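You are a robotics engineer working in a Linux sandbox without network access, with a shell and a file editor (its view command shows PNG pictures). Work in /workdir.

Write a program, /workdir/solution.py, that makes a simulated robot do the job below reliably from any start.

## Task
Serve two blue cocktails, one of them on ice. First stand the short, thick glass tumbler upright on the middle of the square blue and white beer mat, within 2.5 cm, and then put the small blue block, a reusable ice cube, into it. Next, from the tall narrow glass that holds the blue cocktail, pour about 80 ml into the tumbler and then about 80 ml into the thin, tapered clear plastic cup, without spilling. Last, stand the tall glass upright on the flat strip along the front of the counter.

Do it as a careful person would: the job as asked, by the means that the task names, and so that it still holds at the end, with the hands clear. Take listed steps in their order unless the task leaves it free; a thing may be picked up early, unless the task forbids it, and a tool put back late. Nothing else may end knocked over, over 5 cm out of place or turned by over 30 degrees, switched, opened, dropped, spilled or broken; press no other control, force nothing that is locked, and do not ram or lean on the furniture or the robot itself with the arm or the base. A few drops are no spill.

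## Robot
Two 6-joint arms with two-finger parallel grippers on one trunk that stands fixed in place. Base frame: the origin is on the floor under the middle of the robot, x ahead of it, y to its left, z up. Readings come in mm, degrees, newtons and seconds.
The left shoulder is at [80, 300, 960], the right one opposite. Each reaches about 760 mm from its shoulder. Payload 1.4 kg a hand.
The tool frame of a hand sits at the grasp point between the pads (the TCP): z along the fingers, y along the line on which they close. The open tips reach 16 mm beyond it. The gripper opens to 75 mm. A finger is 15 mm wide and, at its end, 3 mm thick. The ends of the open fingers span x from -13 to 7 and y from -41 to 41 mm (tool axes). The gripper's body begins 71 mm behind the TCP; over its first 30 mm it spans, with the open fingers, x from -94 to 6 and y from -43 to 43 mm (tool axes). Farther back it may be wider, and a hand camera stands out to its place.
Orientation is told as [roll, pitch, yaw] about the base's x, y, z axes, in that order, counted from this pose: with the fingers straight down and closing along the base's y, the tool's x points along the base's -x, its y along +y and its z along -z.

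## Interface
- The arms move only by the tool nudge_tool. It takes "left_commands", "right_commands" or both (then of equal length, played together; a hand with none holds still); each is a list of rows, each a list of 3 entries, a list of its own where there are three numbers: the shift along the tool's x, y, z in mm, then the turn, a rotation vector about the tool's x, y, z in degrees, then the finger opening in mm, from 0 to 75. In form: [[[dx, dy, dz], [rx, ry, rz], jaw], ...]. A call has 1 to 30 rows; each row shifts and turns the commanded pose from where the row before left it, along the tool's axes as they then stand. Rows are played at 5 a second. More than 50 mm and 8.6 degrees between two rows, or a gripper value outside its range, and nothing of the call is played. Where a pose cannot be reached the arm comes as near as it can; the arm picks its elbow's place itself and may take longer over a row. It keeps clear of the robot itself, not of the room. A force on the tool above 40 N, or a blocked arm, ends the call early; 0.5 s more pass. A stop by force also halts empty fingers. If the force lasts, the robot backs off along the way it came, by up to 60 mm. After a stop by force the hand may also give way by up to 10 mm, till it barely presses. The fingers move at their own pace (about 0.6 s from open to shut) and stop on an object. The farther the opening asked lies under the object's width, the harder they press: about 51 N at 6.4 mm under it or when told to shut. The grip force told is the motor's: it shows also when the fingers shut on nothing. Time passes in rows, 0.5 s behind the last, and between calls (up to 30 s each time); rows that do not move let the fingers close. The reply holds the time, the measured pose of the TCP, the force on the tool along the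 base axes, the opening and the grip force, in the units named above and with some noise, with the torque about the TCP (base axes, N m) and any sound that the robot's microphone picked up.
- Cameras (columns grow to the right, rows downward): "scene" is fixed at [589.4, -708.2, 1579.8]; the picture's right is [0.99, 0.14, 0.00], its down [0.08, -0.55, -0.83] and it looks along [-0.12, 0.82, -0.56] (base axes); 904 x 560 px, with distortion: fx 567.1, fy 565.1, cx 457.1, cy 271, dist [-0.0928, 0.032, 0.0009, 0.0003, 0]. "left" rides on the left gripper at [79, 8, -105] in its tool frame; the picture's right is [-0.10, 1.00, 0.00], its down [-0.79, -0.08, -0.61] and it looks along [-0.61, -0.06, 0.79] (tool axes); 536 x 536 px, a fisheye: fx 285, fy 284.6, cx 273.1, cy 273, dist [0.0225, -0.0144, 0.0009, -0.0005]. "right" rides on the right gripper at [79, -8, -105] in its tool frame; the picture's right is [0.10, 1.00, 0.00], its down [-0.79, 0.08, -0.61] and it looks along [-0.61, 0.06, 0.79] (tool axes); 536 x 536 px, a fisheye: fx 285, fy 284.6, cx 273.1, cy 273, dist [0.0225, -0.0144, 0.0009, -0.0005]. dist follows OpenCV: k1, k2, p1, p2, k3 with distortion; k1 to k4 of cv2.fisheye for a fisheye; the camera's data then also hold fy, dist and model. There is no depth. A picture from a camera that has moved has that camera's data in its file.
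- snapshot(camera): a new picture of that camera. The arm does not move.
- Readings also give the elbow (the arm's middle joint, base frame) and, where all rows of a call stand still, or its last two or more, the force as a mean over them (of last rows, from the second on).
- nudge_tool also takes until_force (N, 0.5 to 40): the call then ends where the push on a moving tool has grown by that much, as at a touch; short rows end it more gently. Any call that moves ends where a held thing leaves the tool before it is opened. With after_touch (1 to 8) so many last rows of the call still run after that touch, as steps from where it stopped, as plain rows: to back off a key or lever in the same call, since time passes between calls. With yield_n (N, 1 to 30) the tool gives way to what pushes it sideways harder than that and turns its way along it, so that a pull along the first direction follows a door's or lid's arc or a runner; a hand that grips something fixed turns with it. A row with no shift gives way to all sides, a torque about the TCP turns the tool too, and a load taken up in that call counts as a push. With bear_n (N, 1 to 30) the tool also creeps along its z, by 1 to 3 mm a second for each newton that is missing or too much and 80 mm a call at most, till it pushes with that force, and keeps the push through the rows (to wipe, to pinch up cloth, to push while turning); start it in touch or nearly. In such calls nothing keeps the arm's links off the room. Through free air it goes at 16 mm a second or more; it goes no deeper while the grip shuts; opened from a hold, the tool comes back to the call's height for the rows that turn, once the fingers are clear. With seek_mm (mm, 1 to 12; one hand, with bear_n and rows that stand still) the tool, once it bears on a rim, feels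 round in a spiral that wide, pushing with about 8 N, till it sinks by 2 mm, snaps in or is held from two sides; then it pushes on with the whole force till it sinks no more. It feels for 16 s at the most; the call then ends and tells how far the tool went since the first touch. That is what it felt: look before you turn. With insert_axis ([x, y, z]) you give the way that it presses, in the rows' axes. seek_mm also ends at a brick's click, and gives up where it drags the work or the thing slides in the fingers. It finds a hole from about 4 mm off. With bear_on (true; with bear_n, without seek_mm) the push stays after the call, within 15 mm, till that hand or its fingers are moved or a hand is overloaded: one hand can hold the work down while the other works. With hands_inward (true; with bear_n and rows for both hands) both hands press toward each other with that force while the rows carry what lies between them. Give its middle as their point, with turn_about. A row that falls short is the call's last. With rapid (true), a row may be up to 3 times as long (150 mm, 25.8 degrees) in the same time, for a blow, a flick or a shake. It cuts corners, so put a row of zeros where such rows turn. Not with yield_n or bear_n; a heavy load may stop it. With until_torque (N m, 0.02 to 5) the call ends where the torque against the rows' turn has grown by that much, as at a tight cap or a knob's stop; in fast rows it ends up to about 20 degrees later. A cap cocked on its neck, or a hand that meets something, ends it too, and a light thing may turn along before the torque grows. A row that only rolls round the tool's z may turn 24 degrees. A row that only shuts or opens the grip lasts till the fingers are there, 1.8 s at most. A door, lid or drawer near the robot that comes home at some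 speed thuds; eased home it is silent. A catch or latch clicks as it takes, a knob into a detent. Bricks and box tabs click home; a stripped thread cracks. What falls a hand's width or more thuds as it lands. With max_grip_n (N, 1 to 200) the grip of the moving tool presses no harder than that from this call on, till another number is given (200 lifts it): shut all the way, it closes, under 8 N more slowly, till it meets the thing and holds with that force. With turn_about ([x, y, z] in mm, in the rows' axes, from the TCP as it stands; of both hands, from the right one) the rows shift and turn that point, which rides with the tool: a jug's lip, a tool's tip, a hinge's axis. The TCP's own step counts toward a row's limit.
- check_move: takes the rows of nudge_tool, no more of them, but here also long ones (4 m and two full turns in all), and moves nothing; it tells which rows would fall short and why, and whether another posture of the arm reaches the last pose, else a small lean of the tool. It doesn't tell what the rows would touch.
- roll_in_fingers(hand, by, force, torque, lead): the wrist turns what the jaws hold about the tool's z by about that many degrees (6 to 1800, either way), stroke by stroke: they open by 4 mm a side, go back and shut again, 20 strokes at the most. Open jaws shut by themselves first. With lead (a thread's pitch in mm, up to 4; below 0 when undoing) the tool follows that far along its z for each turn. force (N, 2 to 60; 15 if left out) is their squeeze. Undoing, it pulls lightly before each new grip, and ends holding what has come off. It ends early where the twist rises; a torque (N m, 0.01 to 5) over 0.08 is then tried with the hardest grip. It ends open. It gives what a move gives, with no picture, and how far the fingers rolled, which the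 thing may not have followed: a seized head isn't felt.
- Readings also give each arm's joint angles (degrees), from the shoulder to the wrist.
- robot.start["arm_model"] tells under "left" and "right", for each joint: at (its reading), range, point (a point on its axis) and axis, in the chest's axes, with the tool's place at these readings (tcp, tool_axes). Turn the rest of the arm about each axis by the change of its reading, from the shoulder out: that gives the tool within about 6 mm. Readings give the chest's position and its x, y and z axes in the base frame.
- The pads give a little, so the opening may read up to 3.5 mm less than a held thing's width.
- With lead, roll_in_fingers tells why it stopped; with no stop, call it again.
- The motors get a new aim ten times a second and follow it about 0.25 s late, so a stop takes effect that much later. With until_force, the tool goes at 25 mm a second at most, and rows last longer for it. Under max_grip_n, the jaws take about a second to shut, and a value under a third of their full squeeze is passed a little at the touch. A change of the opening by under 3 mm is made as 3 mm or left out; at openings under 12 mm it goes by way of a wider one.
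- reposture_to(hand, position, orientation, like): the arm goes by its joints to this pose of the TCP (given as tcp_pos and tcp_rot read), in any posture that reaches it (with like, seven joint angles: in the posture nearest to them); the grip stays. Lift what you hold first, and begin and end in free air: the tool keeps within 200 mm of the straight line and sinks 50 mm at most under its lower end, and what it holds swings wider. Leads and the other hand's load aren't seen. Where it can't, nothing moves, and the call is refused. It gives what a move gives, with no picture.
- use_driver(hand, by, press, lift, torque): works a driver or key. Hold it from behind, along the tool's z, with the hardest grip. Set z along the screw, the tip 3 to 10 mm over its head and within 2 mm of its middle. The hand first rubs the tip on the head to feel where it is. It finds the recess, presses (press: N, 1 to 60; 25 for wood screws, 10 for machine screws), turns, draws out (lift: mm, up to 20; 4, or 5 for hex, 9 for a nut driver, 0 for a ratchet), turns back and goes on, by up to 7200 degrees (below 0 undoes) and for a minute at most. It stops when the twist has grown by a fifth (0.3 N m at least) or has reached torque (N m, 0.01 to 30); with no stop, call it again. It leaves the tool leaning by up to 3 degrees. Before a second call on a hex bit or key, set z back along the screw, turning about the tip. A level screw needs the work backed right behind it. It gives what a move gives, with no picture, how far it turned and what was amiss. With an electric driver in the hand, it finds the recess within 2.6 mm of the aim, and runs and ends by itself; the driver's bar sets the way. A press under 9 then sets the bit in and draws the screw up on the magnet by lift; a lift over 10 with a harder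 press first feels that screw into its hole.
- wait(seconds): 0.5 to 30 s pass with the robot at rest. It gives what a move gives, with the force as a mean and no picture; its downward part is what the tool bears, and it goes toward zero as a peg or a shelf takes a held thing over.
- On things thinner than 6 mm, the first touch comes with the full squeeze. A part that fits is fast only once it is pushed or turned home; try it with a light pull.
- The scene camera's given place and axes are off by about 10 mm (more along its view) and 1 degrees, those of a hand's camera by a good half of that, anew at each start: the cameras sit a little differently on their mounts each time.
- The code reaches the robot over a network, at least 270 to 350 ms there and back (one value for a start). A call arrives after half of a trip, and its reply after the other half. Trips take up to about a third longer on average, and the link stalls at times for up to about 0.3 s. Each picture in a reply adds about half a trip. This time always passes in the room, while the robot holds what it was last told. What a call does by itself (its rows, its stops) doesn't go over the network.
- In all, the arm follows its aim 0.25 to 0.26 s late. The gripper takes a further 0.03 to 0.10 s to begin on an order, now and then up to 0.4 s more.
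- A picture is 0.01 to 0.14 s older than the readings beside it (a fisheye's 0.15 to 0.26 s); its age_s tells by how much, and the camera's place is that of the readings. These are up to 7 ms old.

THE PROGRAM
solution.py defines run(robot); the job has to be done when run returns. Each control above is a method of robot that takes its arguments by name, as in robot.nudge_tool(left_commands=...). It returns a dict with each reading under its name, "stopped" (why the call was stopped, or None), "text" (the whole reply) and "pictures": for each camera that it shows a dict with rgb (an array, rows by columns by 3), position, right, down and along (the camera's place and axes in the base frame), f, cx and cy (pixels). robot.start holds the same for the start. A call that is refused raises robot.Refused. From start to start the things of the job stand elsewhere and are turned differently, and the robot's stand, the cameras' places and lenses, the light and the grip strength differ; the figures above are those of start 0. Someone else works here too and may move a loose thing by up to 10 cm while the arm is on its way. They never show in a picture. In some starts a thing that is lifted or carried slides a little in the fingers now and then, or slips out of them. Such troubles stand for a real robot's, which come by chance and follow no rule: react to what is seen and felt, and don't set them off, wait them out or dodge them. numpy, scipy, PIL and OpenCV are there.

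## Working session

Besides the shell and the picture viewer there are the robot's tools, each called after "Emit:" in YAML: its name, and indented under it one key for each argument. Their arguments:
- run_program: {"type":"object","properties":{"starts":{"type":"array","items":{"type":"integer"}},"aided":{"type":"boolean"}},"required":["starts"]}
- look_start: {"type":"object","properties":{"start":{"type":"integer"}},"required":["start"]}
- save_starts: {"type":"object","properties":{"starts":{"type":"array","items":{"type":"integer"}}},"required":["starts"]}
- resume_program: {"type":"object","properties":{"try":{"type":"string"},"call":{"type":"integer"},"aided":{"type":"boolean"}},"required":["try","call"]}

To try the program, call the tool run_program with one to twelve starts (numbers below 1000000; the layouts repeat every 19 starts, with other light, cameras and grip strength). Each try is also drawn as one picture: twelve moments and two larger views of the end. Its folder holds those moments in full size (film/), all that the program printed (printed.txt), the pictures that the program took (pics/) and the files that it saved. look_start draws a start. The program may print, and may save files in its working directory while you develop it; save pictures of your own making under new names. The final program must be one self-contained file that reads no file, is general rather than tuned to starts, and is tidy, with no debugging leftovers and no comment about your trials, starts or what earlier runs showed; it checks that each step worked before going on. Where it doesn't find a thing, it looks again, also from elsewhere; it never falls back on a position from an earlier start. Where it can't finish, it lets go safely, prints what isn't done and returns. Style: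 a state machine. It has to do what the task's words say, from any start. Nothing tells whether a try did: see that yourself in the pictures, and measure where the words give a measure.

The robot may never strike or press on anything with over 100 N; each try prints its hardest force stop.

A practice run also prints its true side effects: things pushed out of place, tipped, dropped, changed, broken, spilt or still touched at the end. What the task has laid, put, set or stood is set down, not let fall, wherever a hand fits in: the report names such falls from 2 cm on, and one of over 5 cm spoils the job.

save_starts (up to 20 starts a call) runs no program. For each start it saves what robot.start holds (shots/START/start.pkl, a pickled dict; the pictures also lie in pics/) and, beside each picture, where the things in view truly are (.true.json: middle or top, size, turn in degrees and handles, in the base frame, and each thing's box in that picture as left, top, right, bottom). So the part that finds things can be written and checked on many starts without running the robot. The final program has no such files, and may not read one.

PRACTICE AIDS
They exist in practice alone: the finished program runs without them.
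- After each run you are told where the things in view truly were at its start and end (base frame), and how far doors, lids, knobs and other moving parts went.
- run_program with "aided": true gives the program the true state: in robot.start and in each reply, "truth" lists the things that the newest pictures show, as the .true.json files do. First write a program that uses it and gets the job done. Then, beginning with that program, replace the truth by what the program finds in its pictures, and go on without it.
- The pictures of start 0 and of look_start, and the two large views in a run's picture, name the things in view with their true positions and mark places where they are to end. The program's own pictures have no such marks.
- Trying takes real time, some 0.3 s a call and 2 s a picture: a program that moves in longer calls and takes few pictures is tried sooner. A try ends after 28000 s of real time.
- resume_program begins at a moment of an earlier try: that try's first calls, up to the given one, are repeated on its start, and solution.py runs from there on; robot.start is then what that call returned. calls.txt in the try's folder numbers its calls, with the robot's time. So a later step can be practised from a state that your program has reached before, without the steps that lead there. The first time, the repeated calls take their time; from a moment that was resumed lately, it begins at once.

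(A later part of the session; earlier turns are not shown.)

```bash
cd /workdir && python3 - <<'EOF'
p='dev/fake.py'; s=open(p).read()
s=s.replace("m.Crew.spot=lambda c,v,n,*a:(see(n),True)[1]","m.Crew.sightings=lambda *a:[]; m.Crew.accept=lambda c,v,n,*a:(see(n),True)[1]")
open(p,'w').write(s)
p='dev/fuzz.py'; s=open(p).read()
s=s.replace('''    def spot(c,v,n,region,*a):
        if n==S['held'] or n=='cube' and S['iced'] or not np.all((region[0]<TR[n][:2])&(TR[n][:2]<region[1])) or rng.random()<.3*P: return False
        W.put(n,TR[n],5); return True
    m.Crew.spot=spot;''','''    def spot(c,v,n,region,*a):
        if n==S['held'] or n=='cube' and S['iced'] or not np.all((region[0]<TR[n][:2])&(TR[n][:2]<region[1])): return []
        return [m.Sighting(TR[n],0,0,rng.choice([.3,.58]) if rng.random()<.3*P else .9)]
    m.Map.absorb=lambda w,v,n,s:(w.put(n,s.place,5),True)[1]
    m.Crew.sightings=spot;''')
open(p,'w').write(s)
p='dev/devlog.py'; s=open(p).read()
s=s.replace('''def a_spot(c, r, view, name, region, least, *a):
    if not r: say('  miss', getattr(view.eye, 'name', 'scene'), name, 'span %.0f' % np.ptp(np.array(region)[:, 0]))''','''def a_spot(c, r, view, name, S, least):
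    if not r: say('  miss', getattr(view.eye, 'name', 'scene'), name, 'least', least, [('%.2f' % s.score, s.place[:2].round()) for s in S[:1]])''')
s=s.replace("wrap(Crew, 'spot', a_spot)","wrap(Crew, 'accept', a_spot)")
open(p,'w').write(s)
EOF
grep -n "def module" -A8 dev/util.py | cut -c1-160; cd dev && (timeout 500 python3 fake.py 0 0 3 7 11 2>&1 | cut -c1-150) & cd /workdir/dev && timeout 500 python3 fuzz.py 0 14 2>&1 | cut -c1-250; wait
```

```text
7:def module(upto='zz'):
8-    src=build(upto); open('/tmp/built.py','w').write(src)
9-    m=types.ModuleType('sol'); exec(compile(src,'/tmp/built.py','exec'),m.__dict__); return m
10-from cam import load,runpics,save,curves,circ,seg,rpy2R,R2rpy
11-def shot(s):
12-    d=pickle.load(open(f'/workdir/shots/{s}/start.pkl','rb'))
13-    T={t['name']:t for t in json.load(open(f'/workdir/shots/{s}/pics/000_scene.true.json'))['things']}
14-    return d,T
15-def shots(): return sorted(int(os.path.basename(p)) for p in glob.glob('/workdir/shots/*'))
   look tumbler [1.] [168.97] [40.36]
   look mat [0.9] [196.44] [39.13]
   look tumbler [1.] [171.38] [30.22]
   look cube [1.] [145.6] [25.17]
   look tumbler [1.] [175.08] [33.64]
   look glass [1.] [190.79] [34.08]
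   look tumbler [1.] [224.23] [30.09]
   look tumbler [1.] [244.64] [28.64]
   look cup [1.] [251.34] [28.62]
   look cup [1.] [243.16] [31.93]
   look glass [1.] [183.48] [31.68]
0 t 237 pics 32 cpu 2.6 ['tumbler:l52', 'cube:l52', 'fall 28', 'glass:r75'] setbacks 0 {'tumbler': 79, 'cup': 79} 
   look tumbler [1.] [155.35] [27.69]
   look mat [1.] [235.89] [44.78]
   look tumbler [1.] [153.53] [26.37]
   look cube [1.] [154.25] [32.2]
   look tumbler [1.] [218.27] [35.98]
   look glass [1.] [164.09] [31.73]
   look tumbler [1.] [231.81] [31.34]
   look tumbler [1.] [213.69] [29.29]
   look cup [1.] [238.14] [34.82]
   look cup [1.] [244.38] [32.91]
   look glass [1.] [186.21] [32.52]
3 t 214 pics 33 cpu 2.1 ['tumbler:r45', 'cube:r44', 'fall 24', 'glass:r75'] setbacks 0 {'tumbler': 79, 'cup': 79} 
   look tumbler [1.] [155.84] [27.25]
   look mat [1.] [218.97] [39.23]
   look tumbler [1.] [154.05] [25.93]
   look cube [1.] [154.38] [31.81]
   look tumbler [1.] [225.51] [38.19]
   look glass [1.] [167.61] [32.31]
   look tumbler [1.] [225.07] [31.91]
   look tumbler [1.] [222.76] [29.41]
   look cup [1.] [242.05] [27.55]
   look cup [1.] [221.36] [28.3]
   look glass [1.] [170.15] [32.71]
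7 t 232 pics 33 cpu 2.2 ['tumbler:l45', 'cube:l44', 'fall 24', 'glass:r75'] setbacks 0 {'tumbler': 79, 'cup': 79} 
   look tumbler [1.] [154.43] [21.44]
   look mat [1.] [225.82] [35.12]
   look tumbler [1.] [206.29] [35.15]
   look cube [1.] [149.54] [28.78]
   look tumbler [1.] [210.02] [33.37]
   look glass [1.] [159.62] [34.77]
   look tumbler [1.] [224.08] [29.11]
   look tumbler [1.] [210.57] [28.27]
   look cup [0.8] [210.96] [33.05]
   look cup [1.] [234.38] [27.98]
   look glass [1.] [154.54] [32.02]
11 t 219 pics 32 cpu 2.3 ['tumbler:r52', 'cube:r48', 'fall 26', 'glass:r75'] setbacks 0 {'tumbler': 79, 'cup': 79} 
9 9 FAIL 27 False None 0 {'tumbler': 0, 'cup': 0} events 2 setbacks 10 ['no room can be made with the cube', 'no room can be made with the cube']
11 11 FAIL 33 True None 0 {'tumbler': 78, 'cup': 104} events 1 setbacks 1 ['the glass slipped out']
```

```bash
cd /workdir/dev && V=1 python3 fuzz.py 9 10 2>&1 | cut -c1-1200; V=1 python3 fuzz.py 11 12 2>&1 | cut -c1-1200
```

```text
9 9 FAIL 27 False None 0 {'tumbler': 0, 'cup': 0} events 2 setbacks 10 ['no room can be made with the cube', 'no room can be made with the cube']
ake_cube; Setback: the cube can't be taken; recover; take_cube; Setback: the cube can't be taken; recover; take_cube; Setback: the cube can't be taken; recover; take_cube; Setback: the cube can't be taken; recover; take_cube; Setback: no room can be made with the cube; recover; take_cube; Setback: no room can be made with the cube; recover; take_cube; Setback: no room can be made with the cube; recover; take_cube; Setback: no room can be made with the cube; recover; take_cube; Setback: no room can be made with the cube; give_up; Not done: putting the ice cube into the tumbler; Not done: pouring into the tumbler; Not done: pouring into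 the cup; Not done: standing the tall glass on the strip;  ['moved tumbler', 'slip cube'] {'mat': array([ 528.,  -72.,  900., -103.]), 'cube': array([470., -77., 900.,  -4.]), 'glass': array([ 589., -229.,  900.,  127.]), 'tumbler': array([528., -72., 900.,   1.]), 'cup': array([ 700., -255.,  895.,  -90.])}
11 11 FAIL 33 True None 0 {'tumbler': 78, 'cup': 104} events 1 setbacks 1 ['the glass slipped out']
prepare; survey; take_tumbler; place_tumbler; take_cube; lower_cube; check_ice; take_glass; aim_pour; gauge_glass; tip_glass 200 202 1.8; gauge_glass; aim_pour; gauge_glass; tip_glass 156 157 2.5; gauge_glass; aim_pour; gauge_glass; tip_glass 122 121 2.4; gauge_glass; aim_pour; gauge_glass; tip_glass 70 72 2.6;   ! slip glass; Setback: the glass slipped out; recover; survey; take_glass; gauge_glass; aim_pour; gauge_glass; tip_glass 70 69 6.1; gauge_glass; stand_glass 18 15 2.0; finish;  ['slip glass'] {'mat': array([579., -35., 900., 162.]), 'cube': array([579., -35., 900.,  69.]), 'glass': array([ 515., -240.,  900., -142.]), 'tumbler': array([579., -35., 900.,  15.]), 'cup': array([ 650., -155.,  895.,  -90.])}
```

```bash
cd /workdir && dev/notes.sh 'SETBACK|TRUTH moved' runs/009* runs/01[0-3]* | grep -v '^###' | sed -E 's/^#[0-9]+ t[0-9]+ +//; s/\[.*//; s/row [0-9]+/row N/' | cut -c1-130 | sort | uniq -c | sort -rn | head -30
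```

```text
     10 SETBACK the cup can't be found
      9 SETBACK the right hand has no free way
      7 TRUTH moved tumbler 
      7 SETBACK the tumbler can't be taken
      7 SETBACK the right hand was stopped: stopped in row N (right hand): the arm was blocked; the commanded pose is now the measured one
      4 TRUTH moved small block 
      4 SETBACK the cup can't be seen where it stood
      3 SETBACK there is no place for the glass
      3 SETBACK the left hand was stopped: stopped in row N (left hand): the held thing left the tool; the commanded pose is now the measu
      2 SETBACK the tumbler can't be seen where it stood
      1 TRUTH moved beer mat 
      1 SETBACK the tumbler slipped out
      1 SETBACK the right hand was stopped: stopped in row N (right hand): the held thing left the tool; the commanded pose is now the mea
      1 SETBACK the left hand was stopped: left hand out of reach, approached as far as the arm cansed: can't read runs/010_start8/notes.txt: No such file or directory
```

```bash
cd /workdir && cat src/b_view.py src/d_fingers.py src/e_arm.py; cat src/*.py | awk 'length>120{print FILENAME": "NR": "length}'
```

```text
# ---------------------------------------------------------------- pictures

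def sample(image, pixels):
    """Bilinear values of a one-channel picture at an array of pixel positions."""
    grid = np.ascontiguousarray(pixels, np.float32).reshape(-1, pixels.shape[-2], 2)
    parts = [cv2.remap(image, grid[i:i + 30000], None, cv2.INTER_LINEAR, borderMode=cv2.BORDER_REPLICATE)
             for i in range(0, len(grid), 30000)]
    return np.concatenate(parts).reshape(pixels.shape[:-1])


class View:
    """One picture with its lens, its pose and the channels in which things are sought."""

    def __init__(self, picture):
        self.position = np.array(picture["position"], float)
        u, _, vt = np.linalg.svd(np.array([picture["right"], picture["down"], picture["along"]], float).T)
        self.axes = u @ vt
        self.focal = np.array([picture["f"], picture.get("fy", picture["f"])], float)
        self.middle = np.array([picture["cx"], picture["cy"]], float)
        self.dist = np.array(picture.get("dist", np.zeros(5)), float)
        self.fisheye = picture.get("model") == "fisheye"
        self.tilt_play = 4.0 if self.fisheye else 0.5
        self.rgb = np.asarray(picture["rgb"])[..., :3].astype(np.float32)
        self.size = np.array(self.rgb.shape[1::-1])
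        smooth = cv2.GaussianBlur(self.rgb, (0, 0), 0.6)
        red, green, blue = cv2.split(smooth)
        self.channels = {
            "dark": -np.log(smooth.mean(2) + 12),
            "bright": np.log(smooth.mean(2) + 12),
            "shade": -smooth.mean(2) / (np.percentile(smooth[::8, ::8], 75) + 1),
            "blue": (blue - red) / (blue + red + 25),
            "not red": -(red / (cv2.dilate(cv2.blur(red, (5, 5)), np.ones((15, 15))) + 20)) ** 2,
        }
        self.usable = np.zeros(self.rgb.shape[:2], np.uint8)
        self.usable[3:-3, 3:-3] = 1
        if self.fisheye:
            rows, cols = np.indices(self.usable.shape)
            self.usable[np.hypot(cols - self.middle[0], rows - self.middle[1]) > 1.1 * self.focal[0]] = 0

    def lens(self, points):
        """Pixels of points given in the camera's axes."""
        x, y, z = np.moveaxis(points, -1, 0)
        k = self.dist.tolist()
        if self.fisheye:
            r = np.hypot(x, y) + 1e-9
            t = np.arctan2(r, z)
            s = t * t
            gain = t * (1 + s * (k[0] + s * (k[1] + s * (k[2] + s * k[3])))) / r
            a, b = x * gain, y * gain
        else:
            z = np.maximum(z, 1.0)
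            x, y = x / z, y / z
            s = np.minimum(x * x + y * y, 2.0)
            gain = 1 + s * (k[0] + s * (k[1] + s * k[4]))
            a = x * gain + 2 * k[2] * x * y + k[3] * (s + 2 * x * x)
            b = y * gain + k[2] * (s + 2 * y * y) + 2 * k[3] * x * y
        return np.stack([a, b], -1) * self.focal.astype(a.dtype) + self.middle.astype(a.dtype)

    def project(self, points):
        return self.lens((points - self.position.astype(points.dtype)) @ self.axes.astype(points.dtype))

    def rays(self, pixels):
        """Unit directions, in the base frame, of the rays through pixels."""
        wanted = (np.asarray(pixels, float) - self.middle) / self.focal
        flat = wanted.copy()
        for _ in range(8):
            r = np.linalg.norm(flat, axis=-1, keepdims=True) + 1e-12
            if self.fisheye:
                ray = np.concatenate([flat / r * np.sin(r), np.cos(r)], -1)
            else:
                ray = np.concatenate([flat, np.ones_like(r)], -1)
            flat = flat + wanted - (self.lens(ray) - self.middle) / self.focal
        return unit(ray) @ self.axes.T

    def sees(self, pixels):
        index = np.clip(np.rint(pixels).astype(int), 0, self.size - 1)
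        return self.usable[index[..., 1], index[..., 0]] > 0

    def hide(self, pixels, margin=4):
        """Marks the convex hull of some pixels as not to be used."""
        hull = cv2.convexHull(np.rint(np.clip(pixels, -2000, 2000)).astype(np.int32))
        cv2.fillConvexPoly(self.usable, hull, 0)
        cv2.polylines(self.usable, [hull], True, 0, 2 * margin)

    def pixel_size(self, point):
        return float(np.linalg.norm(point - self.position) / self.focal[0])


# ---------------------------------------------------------------- the gripper's own shape

# The outline of one finger as its camera sees it: x, y from the pad, z in tool axes.
FINGER_EDGE = np.array([[6, 21.7, -45], [6, 7.4, -10.8], [6, 2.7, 16], [6, 0, 16], [-6.7, 0, 16], [-35.8, 0, -25]])
FINGER = np.array([[x, y, z] for z, wide, thick in ((16, -7, 3), (2, -17, 5.5), (-11, -26, 7.5), (-25, -42, 13),
                                                    (-48, -90, 23), (-71, -94, 25))
                   for x in (6, (6 + wide) / 2, wide) for y in (0, thick)], float)
PALM = np.stack(combinations(np.linspace(-94, 8, 5), np.linspace(-48, 48, 5), (-62, -101)), 1)
# Balls (x, y, z, radius) around the gripper's motor, the camera and the camera's bracket.
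BALLS = np.array([[-44, 0, -120, 40], [-44, 0, -160, 42], [79, 0, -105, 18], [50, 0, -117, 14], [20, 0, -128, 14]], float)
MIRROR = np.array([1, -1, 1])


class Silhouette(Shape):
    channel, contrast = "shade", 0.25


def both_fingers(points, opening):
    points = points + [0, opening / 2, 0]
    return np.concatenate([points, points * MIRROR])


def find_mount(view, opening):
    """How a hand's camera is shifted and turned on its mount, from the fingers in a view posed in tool axes.

    Also returns the share of the fingers' outline that was found.
    """
    counts = (10, 6, 2, 4, 10)
    edges = list(zip(FINGER_EDGE, FINGER_EDGE[1:], counts))
    points = both_fingers(np.concatenate([np.linspace(a, b, n + 2)[1:-1] for a, b, n in edges]), opening)
    tangents = np.concatenate([np.tile(unit(b - a), (n, 1)) for a, b, n in edges])
    tangents = np.concatenate([tangents, -tangents * MIRROR])

    def pixels_for(x, points=points):
        return view.lens((points - view.position - x[:3]) @ view.axes @ turn(x[3:]))

    x = np.zeros(6)
    normals = across(pixels_for(x, points + 0.1 * tangents) - pixels_for(x))
    shifts = np.stack(combinations(*[np.arange(-16, 16.1, 2)] * 3), 1)
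    pixels, dark = view.lens((points - view.position - shifts[:, None]) @ view.axes), view.channels["dark"]
    steps = sample(dark, pixels - 2.5 * normals) - sample(dark, pixels + 2.5 * normals)
    x[:3] = shifts[np.argmax(np.clip(steps, -0.5, 0.5).mean(1))]
    for reach in (5, 3, 2):
        pixels = pixels_for(x)
        offsets, weights = trace(view, Silhouette(), pixels, normals, reach, 1.0)
        targets = pixels + offsets[:, None] * normals

        def residuals(x):
            return dot(pixels_for(x) - targets, normals)

        x, _ = solve(residuals, x, weights, np.array([6, 6, 6, 0.4, 0.4, 0.4]), np.zeros(6), 0.5 + 0.3 * reach)
    return x[:3], turn(x[3:]), float(np.mean(weights * (np.abs(residuals(x)) < 1.0)))


# ---------------------------------------------------------------- arms

class Arm:
    """Closed-form kinematics of one arm, for many tool poses at once."""

    STIFFNESS = np.array([80.0, 80.0, 90.0, 10.0, 10.0, 10.0]) * 1000   # N mm per radian, of each joint

    def __init__(self, model, chest, side):
        joints = [i for i, axis in enumerate(model["axis"]) if np.any(axis)]
        points, axes = np.array(model["point"])[joints] + chest, np.array(model["axis"])[joints]
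        wrist = points[4] + axes[4] * ((points[5] - points[4]) @ axes[4])
        tcp, tool = np.array(model["tcp"]) + chest, np.array(model["tool_axes"]).T
        self.side = side
        self.base = at_height(points[0], points[1][2])
        self.links = np.linalg.norm(np.diff([self.base, points[1], points[2], points[3], wrist], axis=0), axis=1)
        self.wrist = (wrist - tcp) @ tool
        self.limits = np.array(model["range"], float)[joints]
        self.zero = np.zeros(6)
        self.zero = np.array(model["at"])[joints] - self.posture(tcp, tool)[0]
        self.limits[2, 0] = self.zero[2] + 12   # keeps the elbow from straightening

    def posture(self, position, axes):
        """Joint angles, points on the joints' axes, and those axes. Too far a pose gives a stretched arm."""
        offset, upper, fore, drop = self.links
        wrist = position + axes @ self.wrist
        out = unit((wrist - self.base) * [1, 1, 0])
        left, finger, closing = np.cross(UP, out), axes[..., 2], axes[..., 1]
        down = unit(finger - left * dot(finger, left)[..., None])
        shoulder, bend = self.base + offset * out, wrist - drop * down
        span = np.linalg.norm(bend - shoulder, axis=-1)

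        def from_vertical(vector):
            return np.arctan2(dot(vector, out), vector[..., 2]) % (2 * np.pi)

        def corner(a, b, opposite):
            return np.arccos(np.clip((a * a + b * b - opposite * opposite) / (2 * a * b), -1, 1))

        lean, flex = from_vertical(bend - shoulder) - corner(upper, span, fore), np.pi - corner(upper, fore, span)
        elbow = shoulder + upper * (np.sin(lean)[..., None] * out + np.cos(lean)[..., None] * UP)
        hinge = np.cross(down, left)
        angles = np.degrees(np.stack([
            -self.side * np.arctan2(out[..., 1], out[..., 0]), lean, flex, from_vertical(down) - lean - flex,
            self.side * np.arcsin(np.clip(dot(finger, left), -1, 1)),
            -self.side * np.arctan2(dot(closing, hinge), dot(closing, np.cross(hinge, finger)))], -1))
        points = np.stack([self.base + 0 * wrist, shoulder, elbow, bend, wrist, wrist], -2)
        lines = np.stack([-self.side * UP + 0 * wrist, left, left, left, self.side * hinge, -self.side * finger], -2)
        return angles + self.zero, points, lines

    def ease(self, angles):
        """How far joint angles lie inside the arm's range; below 0 they are out of reach."""
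        return np.minimum(angles - self.limits[:, 0], self.limits[:, 1] - angles).min(-1)

    def within_range(self, angles):
        """The nearest angles that the arm can take. Too straight an elbow is bent at the cost of reach alone."""
        missing = np.maximum(self.limits[2, 0] - angles[..., 2:3], 0)
        return np.clip(angles + missing * [0, -0.5, 1, -0.5, 0, 0], *self.limits.T)

    def pose(self, angles):
        """Position and axes of the tool at these joint angles."""
        offset, upper, fore, drop = self.links
        swing, lean, flex, bend, fold, roll = np.moveaxis(np.radians(angles - self.zero)[..., None], -2, 0)
        out = heading(-self.side * np.degrees(swing[..., 0]))
        left = np.cross(UP, out)
        first, second, down = (np.sin(a) * out + np.cos(a) * UP for a in (lean, lean + flex, lean + flex + bend))
        finger, hinge = np.cos(fold) * down + np.sin(self.side * fold) * left, np.cross(down, left)
        closing = np.cos(roll) * np.cross(hinge, finger) - np.sin(self.side * roll) * hinge
        axes = np.stack([np.cross(closing, finger), closing, finger], -1)
        return self.base + offset * out + upper * first + fore * second + drop * down - axes @ self.wrist, axes

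    def give(self, position, axes, weight, centre):
        """How far each joint gives way under a weight (N) that hangs at `centre` (tool axes)."""
        _, points, lines = self.posture(position, axes)
        levers = np.cross(lines, (position + axes @ centre)[..., None, :] - points)[..., 2]
        return np.degrees(-np.asarray(weight)[..., None] * levers / self.STIFFNESS)
-: 475: 122
-: 942: 122
-: 1098: 121
```

```bash
cd /workdir && python3 - <<'EOF'
def sub(p,a,b):
    s=open(p).read(); assert s.count(a)==1,(p,a); open(p,'w').write(s.replace(a,b))
sub('src/d_fingers.py','''BALLS = np.array([[-44, 0, -120, 40], [-44, 0, -160, 42], [79, 0, -105, 18], [50, 0, -117, 14], [20, 0, -128, 14]], float)''',
'''BALLS = np.array([[-44, 0, -120, 40], [-44, 0, -160, 42], [79, 0, -105, 18], [50, 0, -117, 14], [20, 0, -128, 14.0]])''')
sub('src/g_map.py','''            gaps = np.minimum(gaps, np.where((aside > 0) & (above > 0), np.hypot(aside, above), np.maximum(aside, above)))
''','''            gap = np.where((aside > 0) & (above > 0), np.hypot(aside, above), np.maximum(aside, above))
            gaps = np.minimum(gaps, gap)
''')
sub('src/h_plan.py','''        seen = hand.masked(view, hand.opening, hand.load).sees(pixels) & view.sees(pixels + 0.1 * (pixels - view.middle))
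''','''        seen = hand.masked(view, hand.opening, hand.load).sees(pixels)
        seen &= view.sees(pixels + 0.1 * (pixels - view.middle))
''')
sub('src/k_job.py','''        for step in self.undone():
            print''','''        for name, served in self.served.items():
            print(f"Poured into the {name}: {served:.0f} ml")
        for step in self.undone():
            print''')
EOF
cat src/*.py | awk 'length>120{print NR": "length}'; dev/mk.sh e6; python3 -m pyflakes --version 2>/dev/null; python3 -c "print([s%19 for s in (3000,3001)])"
```

```text
[17, 18]
```

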